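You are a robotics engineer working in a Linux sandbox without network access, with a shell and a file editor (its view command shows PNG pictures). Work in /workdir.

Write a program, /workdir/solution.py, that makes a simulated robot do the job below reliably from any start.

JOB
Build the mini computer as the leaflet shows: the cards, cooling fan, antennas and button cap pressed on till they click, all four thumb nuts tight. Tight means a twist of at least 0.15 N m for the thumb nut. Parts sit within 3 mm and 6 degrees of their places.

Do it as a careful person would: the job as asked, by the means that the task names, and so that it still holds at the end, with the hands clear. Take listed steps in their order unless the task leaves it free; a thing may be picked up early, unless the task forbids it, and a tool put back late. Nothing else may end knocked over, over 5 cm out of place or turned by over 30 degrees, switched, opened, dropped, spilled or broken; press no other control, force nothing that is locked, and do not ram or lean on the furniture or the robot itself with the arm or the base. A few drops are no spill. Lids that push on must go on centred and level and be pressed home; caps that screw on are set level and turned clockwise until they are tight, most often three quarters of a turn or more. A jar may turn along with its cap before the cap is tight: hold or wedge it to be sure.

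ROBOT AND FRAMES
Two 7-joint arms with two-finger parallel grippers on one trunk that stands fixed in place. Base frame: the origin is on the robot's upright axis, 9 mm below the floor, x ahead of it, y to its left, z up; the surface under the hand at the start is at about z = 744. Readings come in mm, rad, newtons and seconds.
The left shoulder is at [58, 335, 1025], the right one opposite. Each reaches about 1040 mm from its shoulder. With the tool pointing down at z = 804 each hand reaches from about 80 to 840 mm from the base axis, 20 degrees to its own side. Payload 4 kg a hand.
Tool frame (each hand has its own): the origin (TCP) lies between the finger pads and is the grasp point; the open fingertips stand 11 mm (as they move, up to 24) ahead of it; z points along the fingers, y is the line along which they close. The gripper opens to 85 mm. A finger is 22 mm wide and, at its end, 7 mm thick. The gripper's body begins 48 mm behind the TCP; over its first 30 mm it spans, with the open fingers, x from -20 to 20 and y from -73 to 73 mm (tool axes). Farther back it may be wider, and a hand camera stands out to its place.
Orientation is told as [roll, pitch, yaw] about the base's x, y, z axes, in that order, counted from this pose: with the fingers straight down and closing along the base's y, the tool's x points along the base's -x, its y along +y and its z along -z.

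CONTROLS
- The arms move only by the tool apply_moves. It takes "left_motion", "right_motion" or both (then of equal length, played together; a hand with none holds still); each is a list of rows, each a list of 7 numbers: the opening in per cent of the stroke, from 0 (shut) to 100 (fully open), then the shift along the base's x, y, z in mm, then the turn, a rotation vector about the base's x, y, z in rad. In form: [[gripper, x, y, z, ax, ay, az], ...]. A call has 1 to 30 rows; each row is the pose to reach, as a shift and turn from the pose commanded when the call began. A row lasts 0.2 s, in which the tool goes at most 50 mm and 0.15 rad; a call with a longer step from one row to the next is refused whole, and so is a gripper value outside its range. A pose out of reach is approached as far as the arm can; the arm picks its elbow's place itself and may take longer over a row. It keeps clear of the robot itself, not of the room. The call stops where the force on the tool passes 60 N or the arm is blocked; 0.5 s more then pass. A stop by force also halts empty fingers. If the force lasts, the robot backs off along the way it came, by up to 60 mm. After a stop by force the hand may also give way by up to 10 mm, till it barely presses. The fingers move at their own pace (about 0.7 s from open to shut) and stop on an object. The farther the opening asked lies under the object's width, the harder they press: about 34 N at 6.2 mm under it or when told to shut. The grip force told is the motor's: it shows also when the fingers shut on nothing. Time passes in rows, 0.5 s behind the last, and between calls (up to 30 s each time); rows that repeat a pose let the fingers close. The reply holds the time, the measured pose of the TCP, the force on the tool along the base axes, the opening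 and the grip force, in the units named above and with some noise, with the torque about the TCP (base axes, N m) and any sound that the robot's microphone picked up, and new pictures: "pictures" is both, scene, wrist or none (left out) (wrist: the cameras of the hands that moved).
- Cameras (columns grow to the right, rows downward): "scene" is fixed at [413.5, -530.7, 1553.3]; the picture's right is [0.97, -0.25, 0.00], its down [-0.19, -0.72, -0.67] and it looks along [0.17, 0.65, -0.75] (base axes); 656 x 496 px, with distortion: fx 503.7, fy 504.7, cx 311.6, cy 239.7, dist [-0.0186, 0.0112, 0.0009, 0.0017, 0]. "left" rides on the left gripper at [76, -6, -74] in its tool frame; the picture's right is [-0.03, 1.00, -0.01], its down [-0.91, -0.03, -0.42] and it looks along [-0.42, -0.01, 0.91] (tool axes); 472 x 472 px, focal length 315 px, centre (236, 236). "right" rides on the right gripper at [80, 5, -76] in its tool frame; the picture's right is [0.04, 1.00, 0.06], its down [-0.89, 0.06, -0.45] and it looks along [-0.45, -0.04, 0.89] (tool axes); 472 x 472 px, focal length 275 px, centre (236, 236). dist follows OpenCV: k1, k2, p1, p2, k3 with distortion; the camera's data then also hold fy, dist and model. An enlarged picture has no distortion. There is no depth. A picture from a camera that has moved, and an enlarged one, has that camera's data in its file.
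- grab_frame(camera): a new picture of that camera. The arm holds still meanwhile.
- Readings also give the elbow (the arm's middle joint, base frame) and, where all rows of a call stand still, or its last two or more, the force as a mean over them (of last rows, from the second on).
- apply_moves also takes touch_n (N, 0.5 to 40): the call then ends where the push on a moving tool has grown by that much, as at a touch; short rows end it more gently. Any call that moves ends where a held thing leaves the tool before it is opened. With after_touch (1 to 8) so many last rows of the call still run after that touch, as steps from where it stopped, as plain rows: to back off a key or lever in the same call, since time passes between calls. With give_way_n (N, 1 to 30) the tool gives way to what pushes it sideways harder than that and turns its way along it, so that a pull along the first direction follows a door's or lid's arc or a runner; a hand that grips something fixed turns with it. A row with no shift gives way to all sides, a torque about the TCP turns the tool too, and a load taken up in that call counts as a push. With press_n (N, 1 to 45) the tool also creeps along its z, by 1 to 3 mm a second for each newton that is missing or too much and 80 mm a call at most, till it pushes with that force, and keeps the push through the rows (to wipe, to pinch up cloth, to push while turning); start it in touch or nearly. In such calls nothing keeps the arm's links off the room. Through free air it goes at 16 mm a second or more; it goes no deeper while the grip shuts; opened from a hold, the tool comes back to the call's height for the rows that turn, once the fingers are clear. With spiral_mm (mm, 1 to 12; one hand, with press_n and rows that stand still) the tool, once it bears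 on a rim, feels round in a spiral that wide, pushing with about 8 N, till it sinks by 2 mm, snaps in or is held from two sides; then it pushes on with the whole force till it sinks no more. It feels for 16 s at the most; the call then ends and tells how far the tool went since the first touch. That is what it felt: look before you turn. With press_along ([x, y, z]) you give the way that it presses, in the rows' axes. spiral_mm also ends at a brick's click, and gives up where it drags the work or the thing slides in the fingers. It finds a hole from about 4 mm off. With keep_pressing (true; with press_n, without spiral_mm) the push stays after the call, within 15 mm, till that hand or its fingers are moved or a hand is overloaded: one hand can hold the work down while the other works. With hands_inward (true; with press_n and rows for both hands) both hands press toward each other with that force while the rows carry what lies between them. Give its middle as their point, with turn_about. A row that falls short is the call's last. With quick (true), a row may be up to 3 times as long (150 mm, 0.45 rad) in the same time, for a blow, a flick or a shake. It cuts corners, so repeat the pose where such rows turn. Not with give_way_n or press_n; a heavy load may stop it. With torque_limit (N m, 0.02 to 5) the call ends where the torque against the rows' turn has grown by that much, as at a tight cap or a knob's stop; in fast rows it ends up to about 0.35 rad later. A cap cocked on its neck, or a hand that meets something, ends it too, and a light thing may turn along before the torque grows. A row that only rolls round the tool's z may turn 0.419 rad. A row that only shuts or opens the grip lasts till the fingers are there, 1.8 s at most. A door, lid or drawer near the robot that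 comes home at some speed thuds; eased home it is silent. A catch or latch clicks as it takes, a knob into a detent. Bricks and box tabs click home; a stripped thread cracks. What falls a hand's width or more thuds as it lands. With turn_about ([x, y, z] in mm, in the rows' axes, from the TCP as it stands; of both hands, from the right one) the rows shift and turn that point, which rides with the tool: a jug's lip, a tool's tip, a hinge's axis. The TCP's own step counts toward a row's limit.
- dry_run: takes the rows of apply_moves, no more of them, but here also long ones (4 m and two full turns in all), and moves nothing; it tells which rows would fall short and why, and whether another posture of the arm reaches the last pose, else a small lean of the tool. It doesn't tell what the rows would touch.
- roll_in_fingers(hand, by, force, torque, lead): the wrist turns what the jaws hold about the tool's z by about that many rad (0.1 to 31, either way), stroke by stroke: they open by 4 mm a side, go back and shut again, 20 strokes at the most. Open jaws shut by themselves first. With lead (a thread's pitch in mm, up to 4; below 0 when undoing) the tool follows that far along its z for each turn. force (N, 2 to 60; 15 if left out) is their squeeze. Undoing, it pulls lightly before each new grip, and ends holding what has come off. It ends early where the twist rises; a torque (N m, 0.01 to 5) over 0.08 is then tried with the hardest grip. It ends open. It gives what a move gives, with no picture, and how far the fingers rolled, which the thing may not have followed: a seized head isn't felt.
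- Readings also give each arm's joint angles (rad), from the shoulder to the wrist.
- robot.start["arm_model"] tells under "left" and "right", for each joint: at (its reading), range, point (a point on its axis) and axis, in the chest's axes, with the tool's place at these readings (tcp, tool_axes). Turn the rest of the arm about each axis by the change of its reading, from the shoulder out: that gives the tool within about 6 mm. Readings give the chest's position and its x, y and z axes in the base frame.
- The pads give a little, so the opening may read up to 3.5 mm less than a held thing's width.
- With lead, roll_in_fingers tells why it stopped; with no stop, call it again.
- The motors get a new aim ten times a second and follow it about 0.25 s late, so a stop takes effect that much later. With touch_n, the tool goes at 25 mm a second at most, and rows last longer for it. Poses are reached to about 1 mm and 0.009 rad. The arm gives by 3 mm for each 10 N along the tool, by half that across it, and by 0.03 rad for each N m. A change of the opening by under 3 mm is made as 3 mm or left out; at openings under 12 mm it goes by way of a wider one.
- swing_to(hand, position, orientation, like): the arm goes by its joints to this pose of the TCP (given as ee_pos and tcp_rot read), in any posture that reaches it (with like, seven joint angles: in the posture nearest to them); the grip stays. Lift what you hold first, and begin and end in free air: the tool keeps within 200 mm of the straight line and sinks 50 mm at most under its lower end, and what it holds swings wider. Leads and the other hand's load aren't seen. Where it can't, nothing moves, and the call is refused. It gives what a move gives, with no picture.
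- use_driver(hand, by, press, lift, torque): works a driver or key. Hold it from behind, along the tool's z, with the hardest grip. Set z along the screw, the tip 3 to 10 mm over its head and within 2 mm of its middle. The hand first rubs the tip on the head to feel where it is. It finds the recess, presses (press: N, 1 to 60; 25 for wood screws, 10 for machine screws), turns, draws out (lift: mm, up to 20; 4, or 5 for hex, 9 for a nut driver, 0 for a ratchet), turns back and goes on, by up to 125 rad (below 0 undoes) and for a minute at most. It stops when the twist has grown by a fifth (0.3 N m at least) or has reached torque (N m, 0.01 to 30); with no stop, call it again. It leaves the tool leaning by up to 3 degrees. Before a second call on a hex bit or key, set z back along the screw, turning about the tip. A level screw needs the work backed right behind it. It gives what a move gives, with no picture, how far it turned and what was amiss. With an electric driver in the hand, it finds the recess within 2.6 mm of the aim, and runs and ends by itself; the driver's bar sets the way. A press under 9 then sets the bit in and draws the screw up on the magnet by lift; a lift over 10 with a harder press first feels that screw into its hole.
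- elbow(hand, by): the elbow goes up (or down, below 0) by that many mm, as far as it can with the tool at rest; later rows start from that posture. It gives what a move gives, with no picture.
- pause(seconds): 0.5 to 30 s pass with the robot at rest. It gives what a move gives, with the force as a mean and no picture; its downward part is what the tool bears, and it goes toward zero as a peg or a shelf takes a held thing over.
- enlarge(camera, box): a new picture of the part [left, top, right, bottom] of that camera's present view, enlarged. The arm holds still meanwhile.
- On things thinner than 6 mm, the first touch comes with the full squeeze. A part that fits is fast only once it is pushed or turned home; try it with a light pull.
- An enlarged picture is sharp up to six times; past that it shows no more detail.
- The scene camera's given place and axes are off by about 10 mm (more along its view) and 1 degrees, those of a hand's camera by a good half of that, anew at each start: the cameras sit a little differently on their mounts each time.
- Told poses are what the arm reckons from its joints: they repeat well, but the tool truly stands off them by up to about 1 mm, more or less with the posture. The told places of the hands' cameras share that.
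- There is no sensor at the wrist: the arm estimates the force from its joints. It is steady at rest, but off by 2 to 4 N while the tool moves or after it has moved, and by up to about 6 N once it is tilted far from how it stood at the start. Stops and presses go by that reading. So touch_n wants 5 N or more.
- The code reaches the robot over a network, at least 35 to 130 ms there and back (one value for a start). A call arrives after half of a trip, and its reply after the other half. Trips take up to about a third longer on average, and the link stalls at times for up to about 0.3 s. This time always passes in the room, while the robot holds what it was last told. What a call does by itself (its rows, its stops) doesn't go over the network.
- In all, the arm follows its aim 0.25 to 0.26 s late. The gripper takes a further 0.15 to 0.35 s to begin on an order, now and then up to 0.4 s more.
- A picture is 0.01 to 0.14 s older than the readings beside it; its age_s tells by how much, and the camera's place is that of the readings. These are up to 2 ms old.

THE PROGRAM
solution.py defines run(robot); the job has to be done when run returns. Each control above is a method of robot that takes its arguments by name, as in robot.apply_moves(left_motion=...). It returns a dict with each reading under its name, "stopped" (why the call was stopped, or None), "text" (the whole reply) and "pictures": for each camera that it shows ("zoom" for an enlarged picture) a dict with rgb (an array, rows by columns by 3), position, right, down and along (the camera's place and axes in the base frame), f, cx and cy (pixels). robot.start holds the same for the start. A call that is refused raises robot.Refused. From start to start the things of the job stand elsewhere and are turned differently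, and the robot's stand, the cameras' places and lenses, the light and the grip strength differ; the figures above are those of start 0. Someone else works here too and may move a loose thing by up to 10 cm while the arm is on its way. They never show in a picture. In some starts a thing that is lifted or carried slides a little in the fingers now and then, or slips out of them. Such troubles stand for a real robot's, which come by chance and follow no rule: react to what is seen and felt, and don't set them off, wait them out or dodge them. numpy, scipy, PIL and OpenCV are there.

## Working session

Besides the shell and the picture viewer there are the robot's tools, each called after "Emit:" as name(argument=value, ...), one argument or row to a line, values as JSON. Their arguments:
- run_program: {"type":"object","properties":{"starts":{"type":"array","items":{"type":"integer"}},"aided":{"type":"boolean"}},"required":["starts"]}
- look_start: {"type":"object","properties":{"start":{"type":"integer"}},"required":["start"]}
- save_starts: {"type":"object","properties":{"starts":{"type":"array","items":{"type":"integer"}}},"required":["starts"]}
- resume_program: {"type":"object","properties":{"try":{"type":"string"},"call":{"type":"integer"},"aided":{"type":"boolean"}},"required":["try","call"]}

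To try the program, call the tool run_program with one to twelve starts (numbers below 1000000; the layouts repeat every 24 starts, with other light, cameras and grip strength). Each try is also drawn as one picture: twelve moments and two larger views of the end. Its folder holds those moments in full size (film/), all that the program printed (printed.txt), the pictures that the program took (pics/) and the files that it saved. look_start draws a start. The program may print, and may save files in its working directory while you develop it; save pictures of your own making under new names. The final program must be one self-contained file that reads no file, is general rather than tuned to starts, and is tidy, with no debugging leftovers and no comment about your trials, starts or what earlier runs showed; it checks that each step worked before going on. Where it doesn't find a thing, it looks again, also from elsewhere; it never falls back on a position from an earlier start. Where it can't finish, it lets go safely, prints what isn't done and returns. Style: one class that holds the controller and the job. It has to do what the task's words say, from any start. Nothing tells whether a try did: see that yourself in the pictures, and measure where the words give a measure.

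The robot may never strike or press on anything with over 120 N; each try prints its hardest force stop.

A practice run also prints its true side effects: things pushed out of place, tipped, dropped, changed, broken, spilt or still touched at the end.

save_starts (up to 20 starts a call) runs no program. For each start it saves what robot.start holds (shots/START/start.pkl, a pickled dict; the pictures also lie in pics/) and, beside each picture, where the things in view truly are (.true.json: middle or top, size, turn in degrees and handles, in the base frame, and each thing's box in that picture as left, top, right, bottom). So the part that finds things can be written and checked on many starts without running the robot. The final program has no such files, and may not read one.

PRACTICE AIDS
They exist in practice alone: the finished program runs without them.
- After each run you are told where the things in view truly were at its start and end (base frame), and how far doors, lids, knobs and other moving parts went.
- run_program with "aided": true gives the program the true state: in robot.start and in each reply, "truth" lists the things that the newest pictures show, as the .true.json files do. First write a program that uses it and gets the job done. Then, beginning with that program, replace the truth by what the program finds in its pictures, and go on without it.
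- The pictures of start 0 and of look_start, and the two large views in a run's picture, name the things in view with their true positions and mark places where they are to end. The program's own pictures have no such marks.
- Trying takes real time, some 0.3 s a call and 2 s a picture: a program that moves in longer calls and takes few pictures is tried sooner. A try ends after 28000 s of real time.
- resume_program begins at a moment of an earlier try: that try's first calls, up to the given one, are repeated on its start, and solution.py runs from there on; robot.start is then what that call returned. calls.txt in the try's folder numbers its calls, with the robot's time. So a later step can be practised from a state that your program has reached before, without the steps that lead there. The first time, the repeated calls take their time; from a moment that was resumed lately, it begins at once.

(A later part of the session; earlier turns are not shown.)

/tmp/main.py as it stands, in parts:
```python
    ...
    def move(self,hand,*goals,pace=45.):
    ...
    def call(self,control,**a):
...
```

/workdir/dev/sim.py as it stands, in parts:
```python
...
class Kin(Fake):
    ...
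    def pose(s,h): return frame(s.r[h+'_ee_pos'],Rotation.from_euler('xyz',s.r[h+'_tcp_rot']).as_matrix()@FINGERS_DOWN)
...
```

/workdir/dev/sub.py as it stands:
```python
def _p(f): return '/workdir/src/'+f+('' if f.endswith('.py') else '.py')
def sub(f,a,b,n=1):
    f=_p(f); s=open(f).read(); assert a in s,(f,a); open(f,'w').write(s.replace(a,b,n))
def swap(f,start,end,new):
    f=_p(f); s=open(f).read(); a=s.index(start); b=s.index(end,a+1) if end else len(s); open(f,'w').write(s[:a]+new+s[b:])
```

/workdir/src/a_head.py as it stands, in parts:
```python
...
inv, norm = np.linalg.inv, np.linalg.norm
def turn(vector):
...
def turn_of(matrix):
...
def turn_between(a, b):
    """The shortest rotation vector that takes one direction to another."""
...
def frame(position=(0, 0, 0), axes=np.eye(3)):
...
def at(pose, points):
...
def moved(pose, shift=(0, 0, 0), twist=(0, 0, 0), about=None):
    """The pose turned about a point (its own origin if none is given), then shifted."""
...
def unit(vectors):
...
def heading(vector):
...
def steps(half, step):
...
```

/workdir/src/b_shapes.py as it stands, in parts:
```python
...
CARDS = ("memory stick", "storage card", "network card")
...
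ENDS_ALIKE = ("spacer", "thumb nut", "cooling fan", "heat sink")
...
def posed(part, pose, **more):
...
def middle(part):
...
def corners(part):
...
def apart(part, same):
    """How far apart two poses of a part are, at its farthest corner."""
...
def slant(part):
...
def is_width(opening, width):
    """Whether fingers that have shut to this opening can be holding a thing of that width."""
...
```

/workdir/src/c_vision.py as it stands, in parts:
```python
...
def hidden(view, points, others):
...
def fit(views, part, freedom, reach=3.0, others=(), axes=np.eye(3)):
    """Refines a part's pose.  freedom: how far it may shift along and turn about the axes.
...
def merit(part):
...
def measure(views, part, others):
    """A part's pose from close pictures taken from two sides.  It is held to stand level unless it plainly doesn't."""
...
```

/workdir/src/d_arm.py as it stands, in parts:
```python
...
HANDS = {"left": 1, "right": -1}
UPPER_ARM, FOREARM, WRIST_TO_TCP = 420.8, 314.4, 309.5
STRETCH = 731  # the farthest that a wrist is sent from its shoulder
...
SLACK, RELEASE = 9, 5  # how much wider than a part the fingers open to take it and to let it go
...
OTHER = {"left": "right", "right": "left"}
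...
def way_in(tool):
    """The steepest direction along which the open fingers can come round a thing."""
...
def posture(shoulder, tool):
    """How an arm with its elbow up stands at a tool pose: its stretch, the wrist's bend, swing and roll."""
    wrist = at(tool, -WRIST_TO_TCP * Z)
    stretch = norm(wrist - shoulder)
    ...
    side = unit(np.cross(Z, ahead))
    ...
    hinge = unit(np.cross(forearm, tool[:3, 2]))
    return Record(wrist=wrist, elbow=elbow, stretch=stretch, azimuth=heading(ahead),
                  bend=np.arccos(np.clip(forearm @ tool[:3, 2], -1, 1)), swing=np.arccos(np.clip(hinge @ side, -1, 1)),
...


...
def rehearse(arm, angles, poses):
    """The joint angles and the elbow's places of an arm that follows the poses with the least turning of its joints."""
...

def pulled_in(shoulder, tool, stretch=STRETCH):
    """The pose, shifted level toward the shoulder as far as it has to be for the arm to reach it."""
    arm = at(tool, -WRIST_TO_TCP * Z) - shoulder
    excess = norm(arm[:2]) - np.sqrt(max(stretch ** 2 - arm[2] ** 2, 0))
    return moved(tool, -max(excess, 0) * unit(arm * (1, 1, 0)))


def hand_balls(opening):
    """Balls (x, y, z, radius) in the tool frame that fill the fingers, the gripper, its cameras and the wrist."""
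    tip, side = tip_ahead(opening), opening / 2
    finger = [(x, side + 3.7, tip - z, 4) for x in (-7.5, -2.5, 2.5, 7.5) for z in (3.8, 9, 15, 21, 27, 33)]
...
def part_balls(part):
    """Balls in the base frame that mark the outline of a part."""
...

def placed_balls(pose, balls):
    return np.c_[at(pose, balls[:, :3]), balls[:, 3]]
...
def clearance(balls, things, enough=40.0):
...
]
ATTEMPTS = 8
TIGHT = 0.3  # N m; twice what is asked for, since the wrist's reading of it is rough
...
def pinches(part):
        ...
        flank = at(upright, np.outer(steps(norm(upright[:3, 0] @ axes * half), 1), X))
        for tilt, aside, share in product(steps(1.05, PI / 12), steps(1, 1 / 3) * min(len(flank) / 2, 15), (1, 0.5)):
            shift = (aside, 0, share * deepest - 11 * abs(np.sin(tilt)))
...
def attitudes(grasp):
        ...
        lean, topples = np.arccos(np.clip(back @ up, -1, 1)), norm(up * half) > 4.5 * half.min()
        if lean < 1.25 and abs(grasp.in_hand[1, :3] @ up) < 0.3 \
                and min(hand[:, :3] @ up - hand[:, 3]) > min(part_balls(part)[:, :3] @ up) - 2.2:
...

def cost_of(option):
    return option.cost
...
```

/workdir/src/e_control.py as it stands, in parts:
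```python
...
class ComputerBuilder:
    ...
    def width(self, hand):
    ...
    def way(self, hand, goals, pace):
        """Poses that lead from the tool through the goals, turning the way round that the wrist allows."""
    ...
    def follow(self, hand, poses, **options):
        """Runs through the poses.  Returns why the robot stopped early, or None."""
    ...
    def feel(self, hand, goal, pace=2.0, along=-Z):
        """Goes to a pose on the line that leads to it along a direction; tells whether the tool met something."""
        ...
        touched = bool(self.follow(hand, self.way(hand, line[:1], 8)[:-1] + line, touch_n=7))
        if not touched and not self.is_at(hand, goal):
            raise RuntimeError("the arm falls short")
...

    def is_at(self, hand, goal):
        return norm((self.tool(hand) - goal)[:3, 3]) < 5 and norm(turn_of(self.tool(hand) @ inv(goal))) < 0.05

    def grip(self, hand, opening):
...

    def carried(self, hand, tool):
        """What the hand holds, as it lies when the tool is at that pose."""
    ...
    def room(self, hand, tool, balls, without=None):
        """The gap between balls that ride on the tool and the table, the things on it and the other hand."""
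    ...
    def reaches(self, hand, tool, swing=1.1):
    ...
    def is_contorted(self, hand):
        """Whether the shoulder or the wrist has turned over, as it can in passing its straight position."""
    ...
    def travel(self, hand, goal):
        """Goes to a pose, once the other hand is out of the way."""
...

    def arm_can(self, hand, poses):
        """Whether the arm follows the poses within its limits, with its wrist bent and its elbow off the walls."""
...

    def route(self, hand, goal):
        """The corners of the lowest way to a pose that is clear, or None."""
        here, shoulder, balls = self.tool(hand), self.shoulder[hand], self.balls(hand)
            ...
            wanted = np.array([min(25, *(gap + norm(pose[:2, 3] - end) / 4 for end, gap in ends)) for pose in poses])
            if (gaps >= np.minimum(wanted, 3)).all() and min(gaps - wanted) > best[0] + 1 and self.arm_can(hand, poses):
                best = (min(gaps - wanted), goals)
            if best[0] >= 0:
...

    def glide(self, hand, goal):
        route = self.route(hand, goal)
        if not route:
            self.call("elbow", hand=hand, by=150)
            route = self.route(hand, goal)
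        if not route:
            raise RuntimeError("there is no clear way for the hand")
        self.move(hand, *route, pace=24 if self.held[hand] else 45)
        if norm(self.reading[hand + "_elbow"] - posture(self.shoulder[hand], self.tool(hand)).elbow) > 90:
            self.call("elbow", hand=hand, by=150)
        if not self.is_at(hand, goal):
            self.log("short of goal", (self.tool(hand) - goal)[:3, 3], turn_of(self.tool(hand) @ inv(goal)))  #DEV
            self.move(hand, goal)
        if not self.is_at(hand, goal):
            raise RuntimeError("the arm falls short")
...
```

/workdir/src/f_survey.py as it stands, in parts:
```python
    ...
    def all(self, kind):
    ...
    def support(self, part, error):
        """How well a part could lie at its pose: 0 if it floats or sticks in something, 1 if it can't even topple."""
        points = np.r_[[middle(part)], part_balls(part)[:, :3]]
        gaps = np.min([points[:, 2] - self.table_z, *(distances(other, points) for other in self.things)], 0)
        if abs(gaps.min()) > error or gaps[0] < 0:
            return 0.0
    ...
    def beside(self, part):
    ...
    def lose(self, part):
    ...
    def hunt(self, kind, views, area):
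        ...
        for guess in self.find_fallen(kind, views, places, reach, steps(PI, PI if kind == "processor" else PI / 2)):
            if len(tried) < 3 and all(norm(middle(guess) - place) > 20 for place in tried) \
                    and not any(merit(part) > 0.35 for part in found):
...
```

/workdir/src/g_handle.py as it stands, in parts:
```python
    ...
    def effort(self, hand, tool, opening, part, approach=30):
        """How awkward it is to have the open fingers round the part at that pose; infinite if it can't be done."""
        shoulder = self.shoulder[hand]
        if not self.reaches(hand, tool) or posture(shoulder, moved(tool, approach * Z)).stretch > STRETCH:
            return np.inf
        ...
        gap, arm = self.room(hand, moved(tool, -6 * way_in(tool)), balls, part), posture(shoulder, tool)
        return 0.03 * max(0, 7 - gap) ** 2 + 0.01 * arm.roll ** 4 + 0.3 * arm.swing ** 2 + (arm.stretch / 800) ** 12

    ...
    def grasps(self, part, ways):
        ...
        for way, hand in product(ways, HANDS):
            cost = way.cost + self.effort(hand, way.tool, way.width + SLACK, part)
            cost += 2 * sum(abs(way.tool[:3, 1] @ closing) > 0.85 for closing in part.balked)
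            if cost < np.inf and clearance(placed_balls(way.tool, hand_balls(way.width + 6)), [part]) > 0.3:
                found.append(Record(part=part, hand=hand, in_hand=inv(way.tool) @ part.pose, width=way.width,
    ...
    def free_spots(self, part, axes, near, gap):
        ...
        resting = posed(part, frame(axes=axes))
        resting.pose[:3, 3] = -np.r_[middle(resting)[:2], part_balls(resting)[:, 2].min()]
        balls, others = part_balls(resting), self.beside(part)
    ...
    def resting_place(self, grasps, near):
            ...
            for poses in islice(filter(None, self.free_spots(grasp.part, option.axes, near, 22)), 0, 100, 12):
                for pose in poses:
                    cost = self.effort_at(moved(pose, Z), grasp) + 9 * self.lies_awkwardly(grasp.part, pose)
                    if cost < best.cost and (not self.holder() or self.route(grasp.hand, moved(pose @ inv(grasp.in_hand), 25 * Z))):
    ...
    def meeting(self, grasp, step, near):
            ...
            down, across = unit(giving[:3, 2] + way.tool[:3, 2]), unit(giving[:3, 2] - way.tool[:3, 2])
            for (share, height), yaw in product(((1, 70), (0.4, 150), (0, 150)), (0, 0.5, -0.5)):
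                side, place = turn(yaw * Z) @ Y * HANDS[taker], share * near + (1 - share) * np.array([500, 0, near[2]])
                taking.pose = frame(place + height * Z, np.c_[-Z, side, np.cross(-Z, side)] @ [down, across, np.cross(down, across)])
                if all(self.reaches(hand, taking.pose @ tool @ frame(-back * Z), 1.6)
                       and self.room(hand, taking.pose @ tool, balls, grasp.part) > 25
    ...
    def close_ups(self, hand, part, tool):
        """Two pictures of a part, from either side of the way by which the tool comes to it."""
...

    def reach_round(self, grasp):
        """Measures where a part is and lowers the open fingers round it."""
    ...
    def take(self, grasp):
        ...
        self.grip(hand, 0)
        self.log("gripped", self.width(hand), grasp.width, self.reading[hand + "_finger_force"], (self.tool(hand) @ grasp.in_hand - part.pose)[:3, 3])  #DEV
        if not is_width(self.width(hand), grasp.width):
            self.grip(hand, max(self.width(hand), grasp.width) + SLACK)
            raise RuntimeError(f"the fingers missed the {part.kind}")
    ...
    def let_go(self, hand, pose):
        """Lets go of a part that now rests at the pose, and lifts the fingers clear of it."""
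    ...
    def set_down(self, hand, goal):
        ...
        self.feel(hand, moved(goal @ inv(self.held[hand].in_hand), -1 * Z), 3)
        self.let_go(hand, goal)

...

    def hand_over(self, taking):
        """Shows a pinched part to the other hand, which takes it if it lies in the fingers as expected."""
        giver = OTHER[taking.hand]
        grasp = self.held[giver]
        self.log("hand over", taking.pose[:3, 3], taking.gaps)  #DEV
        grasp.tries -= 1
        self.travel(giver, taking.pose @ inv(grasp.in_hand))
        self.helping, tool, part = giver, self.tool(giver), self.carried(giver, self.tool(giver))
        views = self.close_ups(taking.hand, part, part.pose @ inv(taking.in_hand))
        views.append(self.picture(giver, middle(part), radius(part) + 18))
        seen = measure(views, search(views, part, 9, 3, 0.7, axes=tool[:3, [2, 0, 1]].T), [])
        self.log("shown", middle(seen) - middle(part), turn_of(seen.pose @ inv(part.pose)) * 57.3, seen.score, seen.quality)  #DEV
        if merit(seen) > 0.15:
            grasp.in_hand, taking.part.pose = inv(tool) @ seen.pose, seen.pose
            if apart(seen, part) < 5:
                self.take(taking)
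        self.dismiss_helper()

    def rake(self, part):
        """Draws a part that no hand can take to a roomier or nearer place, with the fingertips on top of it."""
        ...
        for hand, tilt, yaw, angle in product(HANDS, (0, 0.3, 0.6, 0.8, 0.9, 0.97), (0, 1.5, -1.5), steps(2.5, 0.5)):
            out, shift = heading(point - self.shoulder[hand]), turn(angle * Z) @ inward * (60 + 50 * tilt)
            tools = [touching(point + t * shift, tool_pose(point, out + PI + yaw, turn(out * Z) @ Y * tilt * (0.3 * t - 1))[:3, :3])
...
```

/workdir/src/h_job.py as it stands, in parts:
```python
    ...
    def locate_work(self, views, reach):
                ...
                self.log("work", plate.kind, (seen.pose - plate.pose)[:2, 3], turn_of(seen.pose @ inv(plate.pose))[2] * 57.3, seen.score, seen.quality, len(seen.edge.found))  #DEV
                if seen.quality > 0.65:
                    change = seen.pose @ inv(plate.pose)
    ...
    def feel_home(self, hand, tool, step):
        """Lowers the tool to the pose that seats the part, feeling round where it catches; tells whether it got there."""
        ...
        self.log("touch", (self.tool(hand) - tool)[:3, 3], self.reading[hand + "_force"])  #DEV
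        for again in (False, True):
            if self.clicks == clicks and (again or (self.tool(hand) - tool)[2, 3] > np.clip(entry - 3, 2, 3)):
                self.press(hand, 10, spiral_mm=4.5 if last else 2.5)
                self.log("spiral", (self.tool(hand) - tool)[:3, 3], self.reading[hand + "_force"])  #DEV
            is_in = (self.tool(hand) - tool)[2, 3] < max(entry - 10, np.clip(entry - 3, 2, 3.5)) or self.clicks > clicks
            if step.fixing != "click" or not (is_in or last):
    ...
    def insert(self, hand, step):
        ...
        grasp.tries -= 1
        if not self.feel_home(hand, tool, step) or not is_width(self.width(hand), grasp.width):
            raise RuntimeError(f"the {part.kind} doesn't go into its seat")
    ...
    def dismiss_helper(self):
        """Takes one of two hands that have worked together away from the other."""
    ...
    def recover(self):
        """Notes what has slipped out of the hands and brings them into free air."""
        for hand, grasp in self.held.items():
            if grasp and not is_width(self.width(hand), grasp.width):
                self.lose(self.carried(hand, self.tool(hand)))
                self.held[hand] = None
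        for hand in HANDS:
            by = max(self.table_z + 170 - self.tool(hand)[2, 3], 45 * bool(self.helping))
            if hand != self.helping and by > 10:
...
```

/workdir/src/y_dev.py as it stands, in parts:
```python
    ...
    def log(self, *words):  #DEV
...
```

```bash
cd /workdir && cat dev/t3.py dev/dry.py dev/t_hunt.py dev/state.py | cut -c1-220; grep -n "^def \|^[A-Z_, ]* = " src/b_shapes.py | cut -c1-200
```

```text
# fallen flat parts in many attitudes: can the planner get them to the seat? (kinematic)
from dry import *
from multiprocessing import Pool
lib.search=lambda v,p,*a,**k:p
def work(a):
    run,kind,seed=a;rng=np.random.default_rng(seed)
    f=[l for l in open(f'/workdir/runs/{run}/log.txt') if '===== '+kind in l][0];call=int(f[1:].split()[0])
    b=dry(run,call,());b.done=0;out=[];b.log=lambda *a:out.append(a[0][:4]+(':'+str(a[1])[:30] if a[0]=='TROUBLE' else f'{a[2]}' if a[0]=='plan' else '')) if a[0] in('aside','hand over','TROUBLE','rake','plan') else 0
    p=[t for t in b.all(kind) if not t.seat][0];step=[s for s in LEAFLET if s.kind==kind][0];b.lost=[]
    b.things=[t for t in b.things if t is p or t.kind!=kind]
    while 1:
        ax=turn(rng.uniform(0,7)*Z)@turn((PI if kind=='processor' else rng.choice([PI/2,-PI/2,PI/2,-PI/2,PI]))*Y);p.pose=frame((rng.uniform(420,800),rng.uniform(-450,400),0),ax)
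        p.pose[2,3]=b.table_z-part_balls(p)[:,2].min()
        if b.on_table(p.pose[:3,3],40) and clearance(part_balls(p),b.beside(p))>3:break
    pos=p.pose[:3,3].round();t0=time.time();ok=0
    b.lose=lambda p:0
    for i in range(4):
        try: b.fetch(step);ok=1;break
        except RuntimeError as e: b.log('TROUBLE',e);b.recover()
    return f'{"ok" if ok else "FAIL"} {run[9:]} {kind[:4]} {seed} {pos[:2]} {time.time()-t0:.0f}s '+' '.join(out)
J=[(f'025_start{s}',k,100*s+i) for s in (0,2,11,13) for k in sys.argv[1].split(',') for i in range(int(sys.argv[2]))]
for s in Pool(2).imap(work,J): print(s)
# whole-job dry run on the kinematic stand-in, vision stubbed
from sim import *
import lib
class Kin2(Kin):
    def apply_moves(s,**a):
        r=super().apply_moves(**a);b=s.b
        for h in HANDS:
            if b.opening[h]==0:
                g=b.held[h] or (b.taking if b.taking and b.taking.hand==h else None)
                if g: s.r[h+'_grip_width']=r[h+'_grip_width']=g.width
        if a.get("touch_n") and any(b.opening[h]==0 and not b.held[h] and h+"_motion" in a for h in HANDS): r["stopped"]="touch"
        if a.get('press_n',0)>20: r['text']='heard: snap'
        return r
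    def roll_in_fingers(s,**a): return {**s.r,'stopped':'torque asked','text':''}
def dry(run,call=0,quiet=('plan','grasps','aside','hand over','TROUBLE','tight',"arm can't",'base move')):
    b=state(run,call);b.robot=Kin2(int(run.split('start')[1]));b.robot.b=b;b.reading=b.robot.r;b.taking=None;b.resumed=1
    for t in b.things: t.fixed=False;t.balked=()
    for tray in b.all('tray'):
        if sum(at(inv(tray.pose),middle(p))[0] for p in b.things if p.kind in CARDS and not p.seat)>0: tray.pose=moved(tray.pose,twist=PI*Z)
    b.held={h:None for h in HANDS};b.opening={h:85 for h in HANDS}
    b.log=lambda *a:print('  ',*[np.round(x,2) if isinstance(x,(float,np.ndarray,list)) else x for x in a]) if str(a[0]).startswith(quiet) else 0
    def m(v,p,o): return posed(p,p.pose,score=1,quality=1)
    m.info=();lib.measure=m
    b.picture=lambda h,*a:Record(tool=b.tool(h),**vars(b.imagined(h,b.tool(h))));lib.fit=lambda v,p,*a,**k:posed(p,p.pose,quality=0,edge=Record(found=[]))
    b.check_hold=b.check_work=lambda h:0;b.locate_work=lambda *a:True
    take=b.take
    def t(g): b.taking=g;take(g);b.taking=None
    b.take=t
    for h in HANDS: b.move(h,b.rest[h]);b.call('elbow',hand=h,by=150)
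    return b
if __name__=='__main__':
    for run in sys.argv[1:]:
        b=dry(run,0,('grasps','aside','hand over','TROUBLE','tight',"arm can't",'base move'));b.done=0;b.last=99;t0=time.time();b.build();print(run,time.time()-t0)
def at_call(run,call,quiet=('plan','grasps','aside','hand over','TROUBLE','rake')):
    b=dry(run,call,quiet);r=dict(b.robot.r)
    for l in open(f'/workdir/runs/{run}/trace.txt'):
        w=l.split()
        if int(w[0])<=call:
            m=re.findall(r'\[[^\]]*\]',l[l.index('} t '):]);h=w[2]
            r.update({h+'_ee_pos':eval(m[0]),h+'_tcp_rot':eval(m[1]),h+'_joint angles':eval(m[4]),h+'_elbow':np.array(eval(m[5])),h+'_grip_width':float(l.split(' w ')[1].split()[0])})
    b.robot.r=b.reading=r
    for h in HANDS: b.opening[h]=b.width(h)
    V=[v for v in views_of(run) if v.call<=call];old=b.things;b.things=[thing(*t) for t in V[-1].things];b.lost=[]
    for t in b.things:
        o=[o for o in old if o.kind==t.kind and o.seat and norm(middle(o)-middle(t))<8]
        if o: t.seat,t.fixed=o[0].seat,o[0].seat is not True
    return b,V
# replays the find_fallen calls of runs
from state import *
from multiprocessing import Pool
def jobs(run):
    V=views_of(run);last=-1
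    for l in open(f'/workdir/runs/{run}/log.txt'):
        m=re.match(r'\[(\d+) v(\d+)\] (.*)',l);n=int(m[2]);k=[k for k in STOCK if m[3].startswith(k+' [')]
        if k and re.search(sys.argv[1],f'{k[0]} {n}'): yield run,int(m[1]),k[0],V[last+1:n+1] if n>last else V[n-2:n+1],n
        if 'gone' not in l and 'tight' not in l and 'apply' not in l and 'short' not in l: last=n
def work(j):
    run,call,kind,vs,n=j;b=state(run,call);b.log=lambda *a:0;b.things=[thing(*t) for t in vs[-1].things];t0=time.time()
    close=abs(vs[0].f-b.focal[vs[0].hand])>1
    A=0;B=0
    for v in vs:
        d=unit(v.pose[:3,:3]@np.r_[(np.array([236,236 if close else 236-.15*v.f])-v.centre)/v.f,1]);P=np.eye(3)-np.outer(d,d);A=A+P;B=B+P@v.pose[:3,3]
    pt=np.linalg.solve(A+1e-4*np.outer(Z,Z),B+1e-4*Z*b.table_z)
    if close: F=b.find_fallen(kind,vs,[pt],25,steps(PI,PI/8))
    else:
        reach=16*np.clip(radius(thing(kind,None,b.scale))/9,3,10);F=b.find_fallen(kind,vs,tiles(b.table if len(vs)>4 else thing('surroundings',frame(pt),1.),1.9*reach),reach,steps(PI,PI if kind=='processor' else PI/2))
    T=[t for v in vs for t in v.truth or [] if t['name']==kind]
    s=f"{run[9:]} v{n} {kind[:6]} {'C' if close else 'W'}{len(vs)} {time.time()-t0:.0f}s "
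    G=[]
    for p in F:
        if all(apart(p,q)>6 and (norm(middle(p)-middle(q))>3 or abs(slant(p)-slant(q))>.2) for q in G): G.append(p)
    for p in G[:3]:
        t=min(T,key=lambda t:norm(middle(p)-t['centre'])) if T else None
        s+=f"| {merit(p):.2f} t{slant(p)*57.3:.0f}"+(f"/{t['tilt']:.0f} e{norm(middle(p)-t['centre']):.0f} " if t else ' ')
    return s
J=[j for r in sys.argv[2:] for j in jobs(r)]
for s in Pool(2).imap(work,J): print(s)
from lib import *
class Fake:
    def __init__(s,n): s.start=pickle.load(open(f'/workdir/shots/{n%24}/start.pkl','rb'))
def state(run,call):
    b=ComputerBuilder(Fake(int(run.split('start')[1])));f=sorted(glob.glob(f'/workdir/runs/{run}/state_*.pkl'));f=[x for x in f if int(x[-8:-4])<=call][-1] if call else f[0]
    vars(b).update(pickle.load(open(f,'rb')))
    for t in b.things:
        t.shape=SHAPES[t.kind]
        if hasattr(t.seat,'kind'): t.seat=next(s for s in LEAFLET if s.kind==t.seat.kind and norm((s.place-t.seat.place)[:2])<1)
    b.attempt=0;b.log=lambda *a:print(*[str(x).replace('np.float64','') for x in a]);return b
5:PAINTS = {"white": (1, 0, 0), "dark": (-.3, -.4, -.3), "red": (1, -1, 0), "blue": (0, -1, 1),
8:MIXES = np.array(list(PAINTS.values()), np.float32)
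9:STEEL = list(PAINTS).index("steel")  # mirrors the room, so it may be lighter or darker
10:CORNER, MARKING, FLANK = range(3)  # the sorts of edges; a flank is where a round side turns out of sight
13:def block(paint, x, y, length, width, z0, z1, fillet=0.0, form="box"):
19:def rod(paint, x, y, diameter, z0, z1, fillet=0.0, form="rod"):
23:POSTS = [(74 * i, 59 * j) for i, j in SIGNS]
24:STUDS = [(-35, 56), (35, 56)]
25:STEM = (40, -30)
26:SOCKET = -12
27:TRAY_HEIGHT = 8
28:TRAY_HOLDERS = [(-104, 25, 8.3, 76), (-67, 25, 8.3, 76), (-30, 25, 8.3, 68), (-68, -52.5, 52, 8.3), (64, -50, 22, 22)]
31:def card(paint, length):
37:def posts():
42:MODELS = {
82:FOLDS = {"base plate": 2, "main board": 1, "top plate": 1, "processor": 4, "memory stick": 2, "storage card": 2,
84:STOCK = {"main board": 1, "top plate": 1, "base plate": 1, "tray": 1, "heat sink": 1, "cooling fan": 1,
87:CARDS = ("memory stick", "storage card", "network card")
88:PLATES = ("base plate", "main board", "top plate")
89:ON_TRAY = (*CARDS, "processor")
90:ENDS_ALIKE = ("spacer", "thumb nut", "cooling fan", "heat sink")
93:def rim(piece, step):
105:def spread(half, step):
110:def edges_of(piece, step):
129:def shape_of(pieces):
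141:def solids_of(pieces):
147:SHAPES = {kind: shape_of(pieces) for kind, pieces in MODELS.items()}
150:def thing(kind, pose, scale):
154:def posed(part, pose, **more):
158:def spot(part, point):
163:def middle(part):
167:def radius(part):
171:def corners(part):
175:def top(part):
179:def tiles(area, size):
184:def crown(shape):
189:def apart(part, same):
194:def slant(part):
198:def righted(part):
204:def is_width(opening, width):
209:def tip_ahead(opening):
214:def fingers(tool, opening):
```

```bash
cd /workdir && sed -n 28,92p src/b_shapes.py; sed -n 148,224p src/b_shapes.py; cat dev/sim.py | cut -c1-200; cat dev/m_dev.py | cut -c1-240
```

```text
TRAY_HOLDERS = [(-104, 25, 8.3, 76), (-67, 25, 8.3, 76), (-30, 25, 8.3, 68), (-68, -52.5, 52, 8.3), (64, -50, 22, 22)]


def card(paint, length):
    return [block("green", 0, 0, 1.6, length, 0, 30), block(paint, 0, 0, 4.8, length - 4.1, 9, 31.2, 0.4),
            *(block("brass", x, 0, 0, length - 2, 0.6, 5.3) for x in (-0.9, 0.9)),
            *(block(paint, x, 0, 0, length - 4.1, 9, 31.2) for x in (-0.9, 0.9))]


def posts():
    return [piece for x, y in POSTS for piece in (
        rod(None, x, y, 11, 12, 17), rod("steel", x, y, 5.7, 17, 79, form="shaft"), rod("steel", x, y, 3.9, 81.2, 81.2))]


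MODELS = {
    "base plate": [block("white", 0, 0, 172, 142, 0, 12.5, 3.5)] + posts(),
    "posts": posts(),
    "main board": [block(None, 0, 0, 164, 134, 0, 1.8), block("green", 0, 0, 164, 134, 1.8, 1.8),
                   block("red", 37, 0, 8.3, 76, 1.8, 8.4), block("red", 61, 0, 8.3, 76, 1.8, 8.4),
                   block("blue", -64, 0, 8.3, 68, 1.8, 8.4), block("yellow", SOCKET, -51, 52, 8.3, 1.8, 8.4),
                   block("dark", SOCKET, 0, 41, 41, 1.8, 5.3), block("steel", SOCKET, 56, 51.5, 21.5, 1.8, 20)]
    + [rod("green", x, y, 7.4, 1.8, 1.8, form="hole") for x, y in POSTS]
    + [block(None, 39, y, 23.5, 5.5, 1.8, 10) for y in (-56, 56)]
    + [block("dark", SOCKET + 27.2 * i, 21 * j, 3.4, 6, 1.8, 13.2) for i, j in SIGNS]
    + [block("dark", SOCKET + 21 * i, 27.2 * j, 6, 3.4, 1.8, 13.2) for i, j in SIGNS],
    "top plate": [block(None, 0, 0, 172, 142, 0, 3), block("white", 0, 0, 172, 142, 3, 3),
                  block(None, SOCKET, 0, 50, 54, 3, 19), rod("dark", *STEM, 5.7, 3, 9.1)]
    + [rod("white", x, y, 7.2, 3, 3, form="hole") for x, y in POSTS]
    + [rod("yellow", x, y, 5.6, 3, 11) for x, y in STUDS]
    + [block("dark", SOCKET, 5.7 * (k - 3.5), 39.9, 2.26, 19.1, 19.1) for k in range(8)],
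    "processor": [block("green", 0, 0, 34, 34, 0, 2), block(None, 0, 0, 31.4, 31.4, 2, 5),
                  block("steel", 0, 0, 29.8, 29.8, 5, 5)],
    "memory stick": card("red", 68),
    "storage card": card("blue", 60),
    "network card": card("yellow", 44),
    "heat sink": [block("yellow", 0, 0, 50, 50, 0, 20)] + [rod(None, 20 * i, 20 * j, 3.4, 20, 26) for i, j in SIGNS],
    "cooling fan": [block("dark", 0, 0, 49.8, 49.8, 0, 12)]
    + [rod("dark", 20 * i, 20 * j, 4.65, 12.1, 12.1) for i, j in SIGNS],
    "spacer": [rod("dark", 0, 0, 14, 0, 46)] + [rod("dark", 0, 0, 7, z, z) for z in (-0.1, 46.1)],
    "thumb nut": [rod("yellow", 0, 0, 22.15, 0, 11.9)] + [rod("dark", 0, 0, 6.6, z, z) for z in (-0.1, 12)],
    "antenna": [rod("dark", 0, 0, 12.1, 0, 27, 0.4), rod("dark", 0, 0, 9, 32, 50, form="shaft"),
                rod("dark", 0, 0, 8.3, 50, 68, form="shaft"), rod("dark", 0, 0, 7.65, 68, 80.3, 2.2)],
    "button cap": [rod("green", 0, 0, 17.9, 0, 11.8, 0.6), rod("dark", 0, 0, 6.6, -0.1, -0.1)],
    "tray": [block("dark", 0, 0, 260, 154, 0, TRAY_HEIGHT, 1)]
    + [block(None, *holder, TRAY_HEIGHT, 15.5) for holder in TRAY_HOLDERS]
    + [rod(None, x, y, 4.5, TRAY_HEIGHT, 16) for x, y in product((20, 63, 107), (5, 50))],
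    "leaflet": [block("white", 143, 0, 286, 400, 0, 0), block(None, 146, 0, 300, 414, -100, 0)],
    "table": [block("cloth", 0, 0, 800, 1200, 0, 0)],
    "surroundings": [block("cloth", 0, 0, 300, 300, 0, 0)],
    "parked hand": [rod(None, 0, 0, 230, -25, 420)],
    "walls": [block(None, 600, 0, 400, 3000, 0, 1500), block(None, 0, 800, 3000, 400, 0, 1500)],
}

# How many turns about its upright axis leave a thing looking the same; those not named are round.
FOLDS = {"base plate": 2, "main board": 1, "top plate": 1, "processor": 4, "memory stick": 2, "storage card": 2,
         "network card": 2, "heat sink": 4, "cooling fan": 4, "tray": 2}
STOCK = {"main board": 1, "top plate": 1, "base plate": 1, "tray": 1, "heat sink": 1, "cooling fan": 1,
         "memory stick": 2, "storage card": 1, "network card": 1, "processor": 1, "spacer": 4, "antenna": 2,
         "thumb nut": 4, "button cap": 1}
CARDS = ("memory stick", "storage card", "network card")
PLATES = ("base plate", "main board", "top plate")
ON_TRAY = (*CARDS, "processor")
ENDS_ALIKE = ("spacer", "thumb nut", "cooling fan", "heat sink")




def thing(kind, pose, scale):
    return Record(kind=kind, shape=SHAPES[kind], pose=pose, scale=scale, seat=None, fixed=False, balked=())


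def posed(part, pose, **more):
    return Record(**{**vars(part), "pose": pose, **more})


def spot(part, point):
    """Where a point of a part's model is in the base frame."""
    return at(part.pose, np.asarray(point, float) * part.scale)


def middle(part):
    return spot(part, (part.shape.low + part.shape.high) / 2)


def radius(part):
    return part.scale * norm(part.shape.high - part.shape.low) / 2


def corners(part):
    return spot(part, list(product(*zip(part.shape.low, part.shape.high))))


def top(part):
    return corners(part)[:, 2].max()


def tiles(area, size):
    """The middles of squares of about that size that cover an area."""
    return spot(area, list(product(*(spread(half, size) for half in area.shape.high[:2]), [0])))


def crown(shape):
    """The height of a model on its upright axis."""
    return (shape.centres + shape.halves)[(abs(shape.centres) < shape.halves)[:, :2].all(1), 2].max()


def apart(part, same):
    """How far apart two poses of a part are, at its farthest corner."""
    return norm(corners(part) - corners(same), axis=1).max()


def slant(part):
    return np.arccos(np.clip(part.pose[2, 2], -1, 1))


def righted(part):
    """The part's pose, told with its upper end as its top if both ends look alike."""
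    flipped = part.kind in ENDS_ALIKE and slant(part) > PI / 2
    return moved(part.pose, twist=flipped * PI * part.pose[:3, 0], about=middle(part))


def is_width(opening, width):
    """Whether fingers that have shut to this opening can be holding a thing of that width."""
    return max(width - 4, width / 2.5) < opening < width + 3.5


def tip_ahead(opening):
    """How far the fingertips stand ahead of the TCP."""
    return 24.4 - 0.00236 * (opening - 10) ** 2


def fingers(tool, opening):
    """The two fingers as a thing that hides what is behind it."""
    tip, side = tip_ahead(opening), opening / 2
    pieces = [piece for sign in (1, -1) for piece in (
        block(None, 0, sign * (side + 4), 23.5, 8.6, tip - 38, tip + .7),
        block(None, 0, sign * (side + 11), 17, 8, tip - 42, tip - 5),
        block(None, 0, sign * (side + 16), 32, 39, tip - 58, tip - 37),
        block(None, 0, sign * 40, 42, 80, -100, tip - 50))]
    shape = Record(low=np.array([-21, -80, -100]), high=np.array([21, 80, 25]), **solids_of(pieces))
    return Record(kind="fingers", shape=shape, pose=tool, scale=1.0)

# kinematic stand-in for the robot: moves are perfect, no pictures
from state import *
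class Kin(Fake):
    class Refused(Exception): pass
    def __init__(s,n):
        super().__init__(n); s.r={k:v for k,v in s.start.items() if k!='pictures'}; s.arm={h:arm_model(s.start,h) for h in HANDS}; s.n=0
    def pose(s,h): return frame(s.r[h+'_ee_pos'],Rotation.from_euler('xyz',s.r[h+'_tcp_rot']).as_matrix()@FINGERS_DOWN)
    def apply_moves(s,**a):
        for h in HANDS:
            if h+'_motion' in a:
                o=s.pose(h);P=[moved(o,r[1:4],r[4:]) for r in a[h+'_motion']]
                for p,l in zip(P,[o]+P): assert norm((p-l)[:3,3])<50 and norm(turn_of(p@inv(l)))<.15
                Q=[moved(l,t*(p-l)[:3,3],t*turn_of(p@inv(l))) for p,l in zip(P,[o]+P) for t in (.5,1)]
                q,e=rehearse(s.arm[h],np.array(s.r[h+'_joint angles']),Q)
                s.r={**s.r,h+'_ee_pos':P[-1][:3,3],h+'_tcp_rot':Rotation.from_matrix(P[-1][:3,:3]@FINGERS_DOWN).as_euler('xyz'),h+'_joint angles':q[-1],h+'_elbow':e[-1],h+'_grip_width':a[h+'_motion'][
        return {**s.r,'stopped':None,'text':''}
    def elbow(s,hand,by):
        q=np.array(s.r[hand+'_joint angles']);p=s.pose(hand);z=s.r[hand+'_elbow']
        for it in range(30):
            c=[rehearse(s.arm[hand],q+d*np.array([1,0,1,0,0,0,0]),[p]*3) for d in(.05,-.05)];c=max(c,key=lambda c:c[1][-1][2])
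            if c[1][-1][2]<z[2]+.3: break
            q,z=c[0][-1],c[1][-1]
        s.r={**s.r,hand+'_joint angles':q,hand+'_elbow':z};s.n+=1
        return {**s.r,'stopped':None,'text':''}
ComputerBuilder.trace=lambda *a:0
ComputerBuilder.snapshot=lambda *a:0
if __name__=='__main__':
  for run in ['019_start9','019_start4','019_start11','019_start16','015_start21','015_start3','015_start2','015_start8','009_start1','009_start7','009_start10']:
    V=views_of(run)[:8];b=ComputerBuilder(Kin(int(run.split('start')[1])));it=iter(V);got=[]
    b.log=lambda *a:print('  ',*a) if 'arm' in a[0] else 0
    b.picture=lambda h,*a:next(it,None) or got.append((h[0],np.round(b.reading[h+'_joint angles'][6],1)))
    adjust=lambda *a:0;adjust.info=0;import lib;lib.adjust=adjust
    b.take_stock=lambda v:0
    b.survey();print(run,' '.join(f'{h}{q}' for h,q in got),b.robot.n)

def devmode(b,pos):
    C=ComputerBuilder;mode=[m for p,m in MODES if norm(np.array(pos)-p)<2 or len(MODES)==1]
    if not mode: return
    early,mid,late,flags=mode[0];rng=np.random.default_rng(int(pos[0]*10)+SEED);count={};skip=[]
    ch,mv,ca,ti,ls,ins,td=C.check_hold,C.move,C.call,C.tighten,C.look_at_seat,C.insist,C.to_do
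    def drop(hand,todo):
        g=b.held[hand];todo.remove(g.part.kind);count['last']=b.done;b.log('DROP',g.part.kind,b.tool(hand)[:3,3])
        b.opening[hand]=g.width+14;t=b.tool(hand);d=rng.normal(0,1,3)*(1,1,0)
        b.follow(hand,[pulled_in(b.shoulder[hand],moved(t,i*(3*unit(d)+2*Z))) for i in range(1,9)]);b.grip(hand,0)
    def due(hand,todo):
        g=b.held[hand];return g and g.tries and g.part.kind in todo and count.get('last')!=getattr(b,'done',None)
    def check(self,hand):
        g=b.held[hand];g.checks=getattr(g,'checks',0)+1;todo=early if g.checks==1 else late
        if due(hand,todo): drop(hand,todo)
        ch(b,hand)
    def move(self,hand,*goals,pace=45.):
        if due(hand,mid) and getattr(b.held[hand],'checks',0)==1:
            w=b.way(hand,goals,pace);b.follow(hand,w[:int(len(w)*rng.uniform(.2,.7))+1]);drop(hand,mid);raise RuntimeError('dropped')
        mv(b,hand,*goals,pace=pace)
    def call(self,control,**a):
        if control=='roll_in_fingers': return {**ca(b,control,**{**a,'by':1.0}),'stopped':'torque asked'}
        return ca(b,control,**a)
    def look(self,part):
        if part.kind=='thumb nut': part.pose=moved(part.pose,6.6*Z)
        return ls(b,part)
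    def insist(self,action,*a):
        try: return ins(b,action,*a)
        except RuntimeError:
            if not a or a[0].kind in (*PLATES,'heat sink'): raise
            b.log('GIVE UP',a[0].kind);print('GIVE UP',a[0].kind);skip.append(a[0]);b.recover()
            if b.holder(): b.put_aside(b.holder())
    C.check_hold,C.move,C.insist=check,move,insist
    C.to_do=lambda self:[s for s in td(b) if not any(s is k for k in skip)]
    if 'full' not in flags: C.call,C.look_at_seat=call,look
```

```bash
cd /workdir/dev && cp -r ../src ../src_026 && cat > e.py <<'EOF'
from sub import *
# 1
sub('e_control','if not touched and not self.is_at(hand, goal):','if not touched and not self.is_at(hand, goal, 8):')
sub('e_control','''    def is_at(self, hand, goal):
        return norm((self.tool(hand) - goal)[:3, 3]) < 5 and''','''    def is_at(self, hand, goal, within=5):
        return norm((self.tool(hand) - goal)[:3, 3]) < within and''')
# 2
sub('h_job','''        for again in (False, True):
            if self.clicks == clicks and (again''','''        for again in (False, True):
            if self.has_slipped(hand):  # it may well have dropped into its seat, which the cameras will tell
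                return step.fixing != "click"
            if self.clicks == clicks and (again''')
sub('h_job','np.clip(entry - 3, 2, 3.5))','np.clip(entry - 1.5, 2, 4.5))')
sub('h_job','if not self.feel_home(hand, tool, step) or not is_width(self.width(hand), grasp.width):','if not self.feel_home(hand, tool, step):')
sub('h_job','''        for hand, grasp in self.held.items():
            if grasp and not is_width(self.width(hand), grasp.width):''','''        for hand in HANDS:
            if self.held[hand] and self.has_slipped(hand):''')
sub('g_handle','''        if not is_width(self.width(hand), grasp.width):
            raise RuntimeError(f"the {part.kind} has slipped out")''','''        if self.has_slipped(hand):
            raise RuntimeError(f"the {part.kind} has slipped out")''')
sub('e_control','''    def carried(self, hand, tool):''','''    def has_slipped(self, hand):
        return not is_width(self.width(hand), self.held[hand].width)

    def carried(self, hand, tool):''')
# 3
sub('h_job','if seen.quality > 0.65:','if seen.quality > 0.5 and (apart(seen, plate) < 2.5 or seen.quality > 0.65 and found.score > 0.2):')
# 4
swap('e_control','    def arm_can(','    def route(','''    def endurance(self, hand, poses):
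        """How many of the poses the arm follows within its limits, with its wrist bent and its elbow off the walls."""
        arm = self.arm[hand]
        angles, elbows = rehearse(arm, np.array(self.reading[hand + "_joint angles"]), poses)
        margins = np.c_[(arm.limits - 0.03 - abs(angles))[:, 3:],
                        [clearance(np.array([(*elbow, 120)]), self.all("walls")) / 300 for elbow in elbows]]
        if not self.is_contorted(hand):
            margins = np.c_[margins, angles[:, 5] - 0.1, 2.0 - abs(angles[:, [2, 4]])]
        return (margins[1:] > np.minimum(margins[0], 0) - 0.01).all(1).cumprod().sum()

''')
sub('e_control','''    def route(self, hand, goal):
        """The corners of the lowest way to a pose that is clear, or None."""''','''    def route(self, hand, goal, in_one_go=True):
        """The corners of the lowest way to a pose that is clear, or None."""''')
sub('e_control','''            if (gaps >= np.minimum(wanted, 3)).all() and min(gaps - wanted) > best[0] + 1 and self.arm_can(hand, poses):
''','''            if (gaps >= np.minimum(wanted, 3)).all() and min(gaps - wanted) > best[0] + 1 \\
                    and self.endurance(hand, poses) >= (len(poses) if in_one_go else 5):
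''')
swap('e_control','    def glide(','        self.move(hand, *route','''    def glide(self, hand, goal):
        """Goes to a pose by a clear way; in stages, with the elbow raised after each, if the arm needs that."""
        for stage in range(6):
            if route := self.route(hand, goal):
                break
            if route := stage and self.route(hand, goal, in_one_go=False):
                poses = self.way(hand, route, 16)
                self.log("stage", self.endurance(hand, poses), len(poses))  #DEV
                if stopped := self.follow(hand, poses[:2 * self.endurance(hand, poses) // 3]):
                    raise RuntimeError(stopped)
            self.call("elbow", hand=hand, by=150)
        else:
            raise RuntimeError("there is no clear way for the hand")
''')
# 5
sub('d_arm','''    return Record(wrist=wrist, elbow=elbow, stretch=stretch, azimuth=heading(ahead),''','''    return Record(wrist=wrist, elbow=elbow, stretch=stretch, azimuth=heading(ahead), hinge=hinge,''')
swap('d_arm','def pulled_in(','def hand_balls','''def pulled_in(shoulder, tool, stretch=STRETCH):
    """The pose, shifted level toward the shoulder and tipped upright as far as it has to be for the arm to reach it."""
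    arm = at(tool, -WRIST_TO_TCP * Z) - shoulder
    excess = norm(arm[:2]) - np.sqrt(max(stretch ** 2 - arm[2] ** 2, 0))
    tool = moved(tool, -max(excess, 0) * unit(arm * (1, 1, 0)))
    stand = posture(shoulder, tool)
    return moved(tool, twist=min(2.0 - stand.bend, 0) * stand.hinge / 2)


''')
swap('g_handle','''        shoulder = self.shoulder[hand]
        if not self.reaches(hand, tool) or''','''        return 0.03 * max''','''        if not self.reaches(hand, tool) or not self.reaches(hand, moved(tool, approach * Z)):
            return np.inf
        balls = hand_balls(opening)
        if self.room(hand, tool, balls, part) < -0.3 or self.room(hand, moved(tool, 150 * Z), balls) < 5:
            return np.inf
        gap, arm = self.room(hand, moved(tool, -6 * way_in(tool)), balls, part), posture(self.shoulder[hand], tool)
''')
sub('g_handle','(0.4, 150), (0, 150)), (0, 0.5, -0.5)):','(0.4, 150), (0, 150)), np.roll((0, 0.5, -0.5), self.attempt)):')
sub('g_handle','frame(-back * Z), 1.6)','frame(-back * Z), 1.3)')
# 6, 7
swap('g_handle','    def reach_round(','        self.log("gripped"','''    def examine(self, grasp):
        """Measures where a part is, from the way by which the hand is to come to it."""
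        part = grasp.part
        seen = measure(self.close_ups(grasp.hand, part, part.pose @ inv(grasp.in_hand)), part, self.beside(part))
        self.log("look", part.kind, middle(seen) - middle(part), slant(seen) * 57.3, seen.score, seen.quality, *measure.info)  #DEV
        if merit(seen) < 0.15:
            self.lose(part)
            raise RuntimeError(f"the {part.kind} isn't where it was")
        part.pose = moved(seen.pose, max(self.table_z - bottom(seen), 0) * Z)

    def reach_round(self, grasp):
        """Lowers the open fingers round a part."""
        part, hand, tool = grasp.part, grasp.hand, grasp.part.pose @ inv(grasp.in_hand)
        along, part.balked = way_in(tool), (*part.balked, tool[:3, 1])
        self.grip(hand, grasp.width + SLACK)
        self.travel(hand, pulled_in(self.shoulder[hand], moved(tool, (min((corners(part) - tool[:3, 3]) @ along) - 36) * along)))
        if not self.feel(hand, moved(tool, -6 * along), 5, along):
            self.feel(hand, moved(tool, 1.2 * (not grasp.tries) * along), 2, along)
        if (tool - self.tool(hand))[:3, 3] @ along > 2:
            raise RuntimeError(f"the fingers met something beside the {part.kind}")

    def take(self, grasp):
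        """Picks a part up, or takes it out of the other hand."""
        part, hand = grasp.part, grasp.hand
        if not self.held[OTHER[hand]]:
            self.examine(grasp)
        self.reach_round(grasp)
        self.grip(hand, 0 if grasp.tries else max(grasp.width - 10, 0))
''')
swap('g_handle','    def hand_over(','    def rake(','''    def hand_over(self, taking):
        """Shows a pinched part to the other hand, which takes it if it lies in the fingers as expected."""
        giver = OTHER[taking.hand]
        grasp = self.held[giver]
        self.log("hand over", taking.pose[:3, 3], taking.gaps)  #DEV
        grasp.tries -= 1
        self.travel(giver, taking.pose @ inv(grasp.in_hand))
        self.helping, part = giver, self.carried(giver, self.tool(giver))
        views = self.close_ups(taking.hand, part, part.pose @ inv(taking.in_hand))
        seen = fit(views, part, (1.5, 1.5, 1.5 * (part.kind in CARDS), .03, .03, .03), 3, axes=part.pose[:3, :3].T)
        self.log("shown", middle(seen) - middle(part), turn_of(seen.pose @ inv(part.pose)) * 57.3, seen.quality)  #DEV
        if seen.quality > 0.3:
            taking.part.pose = seen.pose
            self.take(taking)
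        self.dismiss_helper()

''')
sub('d_arm','steps(1, 1 / 3) * min(len(flank) / 2, 15)','steps(1, 1 / 4) * (len(flank) / 2 + 3)')
sub('d_arm','''def placed_balls(''','''def bottom(part):
    return part_balls(part)[:, 2].min()


def placed_balls(''')
sub('g_handle','-np.r_[middle(resting)[:2], part_balls(resting)[:, 2].min()]','-np.r_[middle(resting)[:2], bottom(resting)]')
# 8
swap('d_arm','        if lean < 1.25 and abs','def cost_of','''        beyond = max(min(part_balls(part)[:, :3] @ up) - min(hand[:, :3] @ up - hand[:, 3]) - 2, 0)  # of the fingers
        if lean < 1.25 and abs(grasp.in_hand[1, :3] @ up) < 0.3 and beyond < 12:
            upright = abs(up[2]) if part.kind in ENDS_ALIKE else up[2]
            yield Record(grasp=grasp, axes=turn(turn_between(up, Z)), height=beyond,
                         cost=grasp.cost + 3 * lean ** 2 - 15 * upright + 50 * topples + 30 * (beyond > 0) + beyond)


''')
sub('g_handle','''                for pose in poses:
                    cost = self.effort_at''','''                for pose in (moved(pose, option.height * Z) for pose in poses):
                    cost = self.effort_at''')
sub('g_handle','''        self.let_go(hand, goal)''','''        self.let_go(hand, moved(goal, (self.table_z - bottom(posed(self.held[hand].part, goal))) * Z))''')
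# 9
sub('f_survey','''        if abs(gaps.min()) > error or gaps[0] < 0:''','''        if abs(gaps.min()) > error or hidden(Record(pose=frame(points[0] + 500 * Z)), points[:1] + error / 2 * Z, self.things):''')
sub('f_survey','0 if it floats or sticks in something,','0 if it floats or is buried,')
sub('f_survey','if len(tried) < 3 and all(','if len(tried) < 2 + self.attempt and all(')
# 10
sub('d_arm','ATTEMPTS = 8','ATTEMPTS = 12')
sub('g_handle','''            cost = way.cost + self.effort(hand, way.tool, way.width + SLACK, part)
            cost += 2 * sum(abs(way.tool[:3, 1] @ closing) > 0.85 for closing in part.balked)
''','''            balks = sum(abs(way.tool[:3, 1] @ closing) > 0.85 for closing in part.balked)
            cost = way.cost + 2 * balks + self.effort(hand, way.tool, way.width + SLACK, part) if balks < 3 else np.inf
''')
sub('g_handle','(60 + 50 * tilt)','(40 + 70 * tilt)')
EOF
python3 e.py && cat lib.py | head -30 | cut -c1-200; grep -n "arm_can" ../src/*.py *.py | cut -c1-120
```

```text
import os
os.environ['OPENBLAS_NUM_THREADS']='1'
import sys,glob,pickle,json,time
sys.path.insert(0,'/workdir/dev')
from mont import montage
_f='/tmp/all_%d.py'%os.getpid(); open(_f,'w').write(''.join(open(f).read() for f in sorted(glob.glob('/workdir/src/[a-y]_*.py')))); exec(compile(open(_f).read(),_f,'exec'))
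np.set_printoptions(precision=3,suppress=True,linewidth=200)
def save(f,rgb): cv2.imwrite(f,np.ascontiguousarray(rgb[:,:,::-1]) if rgb.ndim==3 else rgb)
def draw(view,parts,others=(),gam=.7,k=1,text=''):
    im=(255*(view.rgb/255)**gam).astype(np.uint8); im=cv2.resize(im,None,fx=k,fy=k,interpolation=cv2.INTER_CUBIC if k>=1 else cv2.INTER_AREA)
    for p in parts:
        e=edge_offsets(view,p,.8,[o for o in others if o is not p]); u=(project(view,e.points)[0]+.5)*k-.5
        ok=((abs(e.offsets)<.31+.7*e.pixel[:,None])&(e.weights>.12)).any(1)
        for a,o in zip(u,ok): cv2.circle(im,(int(a[0]*16),int(a[1]*16)),10,(0,255,255) if o else (255,0,255),-1,cv2.LINE_AA,4)
    cv2.putText(im,text,(2,14),0,.5,(255,255,0),1)
    return im
def views_of(run):
    out=[]
    with open(f'/workdir/runs/{run}/views.pkl','rb') as f:
        while True:
            try: d=pickle.load(f)
            except EOFError: return out
            d['rgb']=cv2.imdecode(d['rgb'],1); d.setdefault('blockers',d.get('fingers')); out.append(Record(**d))
def truth_of(s):
    T={}
    for c in ['scene','left','right']:
        for t in json.load(open(f'/workdir/shots/{s}/pics/000_{c}.true.json'))['things']: T[(t['name'],tuple(t['centre']))]=t
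    return list(T.values())
def ortho(V,z,res=2.5,x0=150,x1=1300,y0=-900,y1=900):
    gx,gy=np.meshgrid(np.arange(x1,x0,-res),np.arange(y1,y0,-res),indexing='ij');P=np.dstack([gx,gy,0*gx+z])
e.py:28:swap('e_control','    def arm_can(','    def route(','''    def endurance(self, hand, poses):
e.py:42:sub('e_control','''            if (gaps >= np.minimum(wanted, 3)).all() and min(gaps - wanted) > best[0] + 1 and
t.py:6:    c=b.arm_can;b.arm_can=lambda *a:True;r=b.route(h,goal);b.arm_can=c
```

```bash
cd /workdir/dev && python3 - <<'EOF'
s=open('dry.py').read()
s=s.replace('''            if b.opening[h]==0:
                g=b.held[h] or (b.taking if b.taking and b.taking.hand==h else None)
                if g: s.r''','''            if 1:
                g=b.held[h] or (b.taking if b.taking and b.taking.hand==h else None)
                if g and b.opening[h]<g.width: s.r''').replace("quality=0,edge","quality=.35,edge").replace('''"arm can't"''',"'stage'")
open('dry.py','w').write(s)
EOF
timeout 500 python3 t_hunt.py 'card|stick' 026_start18 025_start15 2>&1 | cut -c1-200 | head -50
```

```text
(no output)
```

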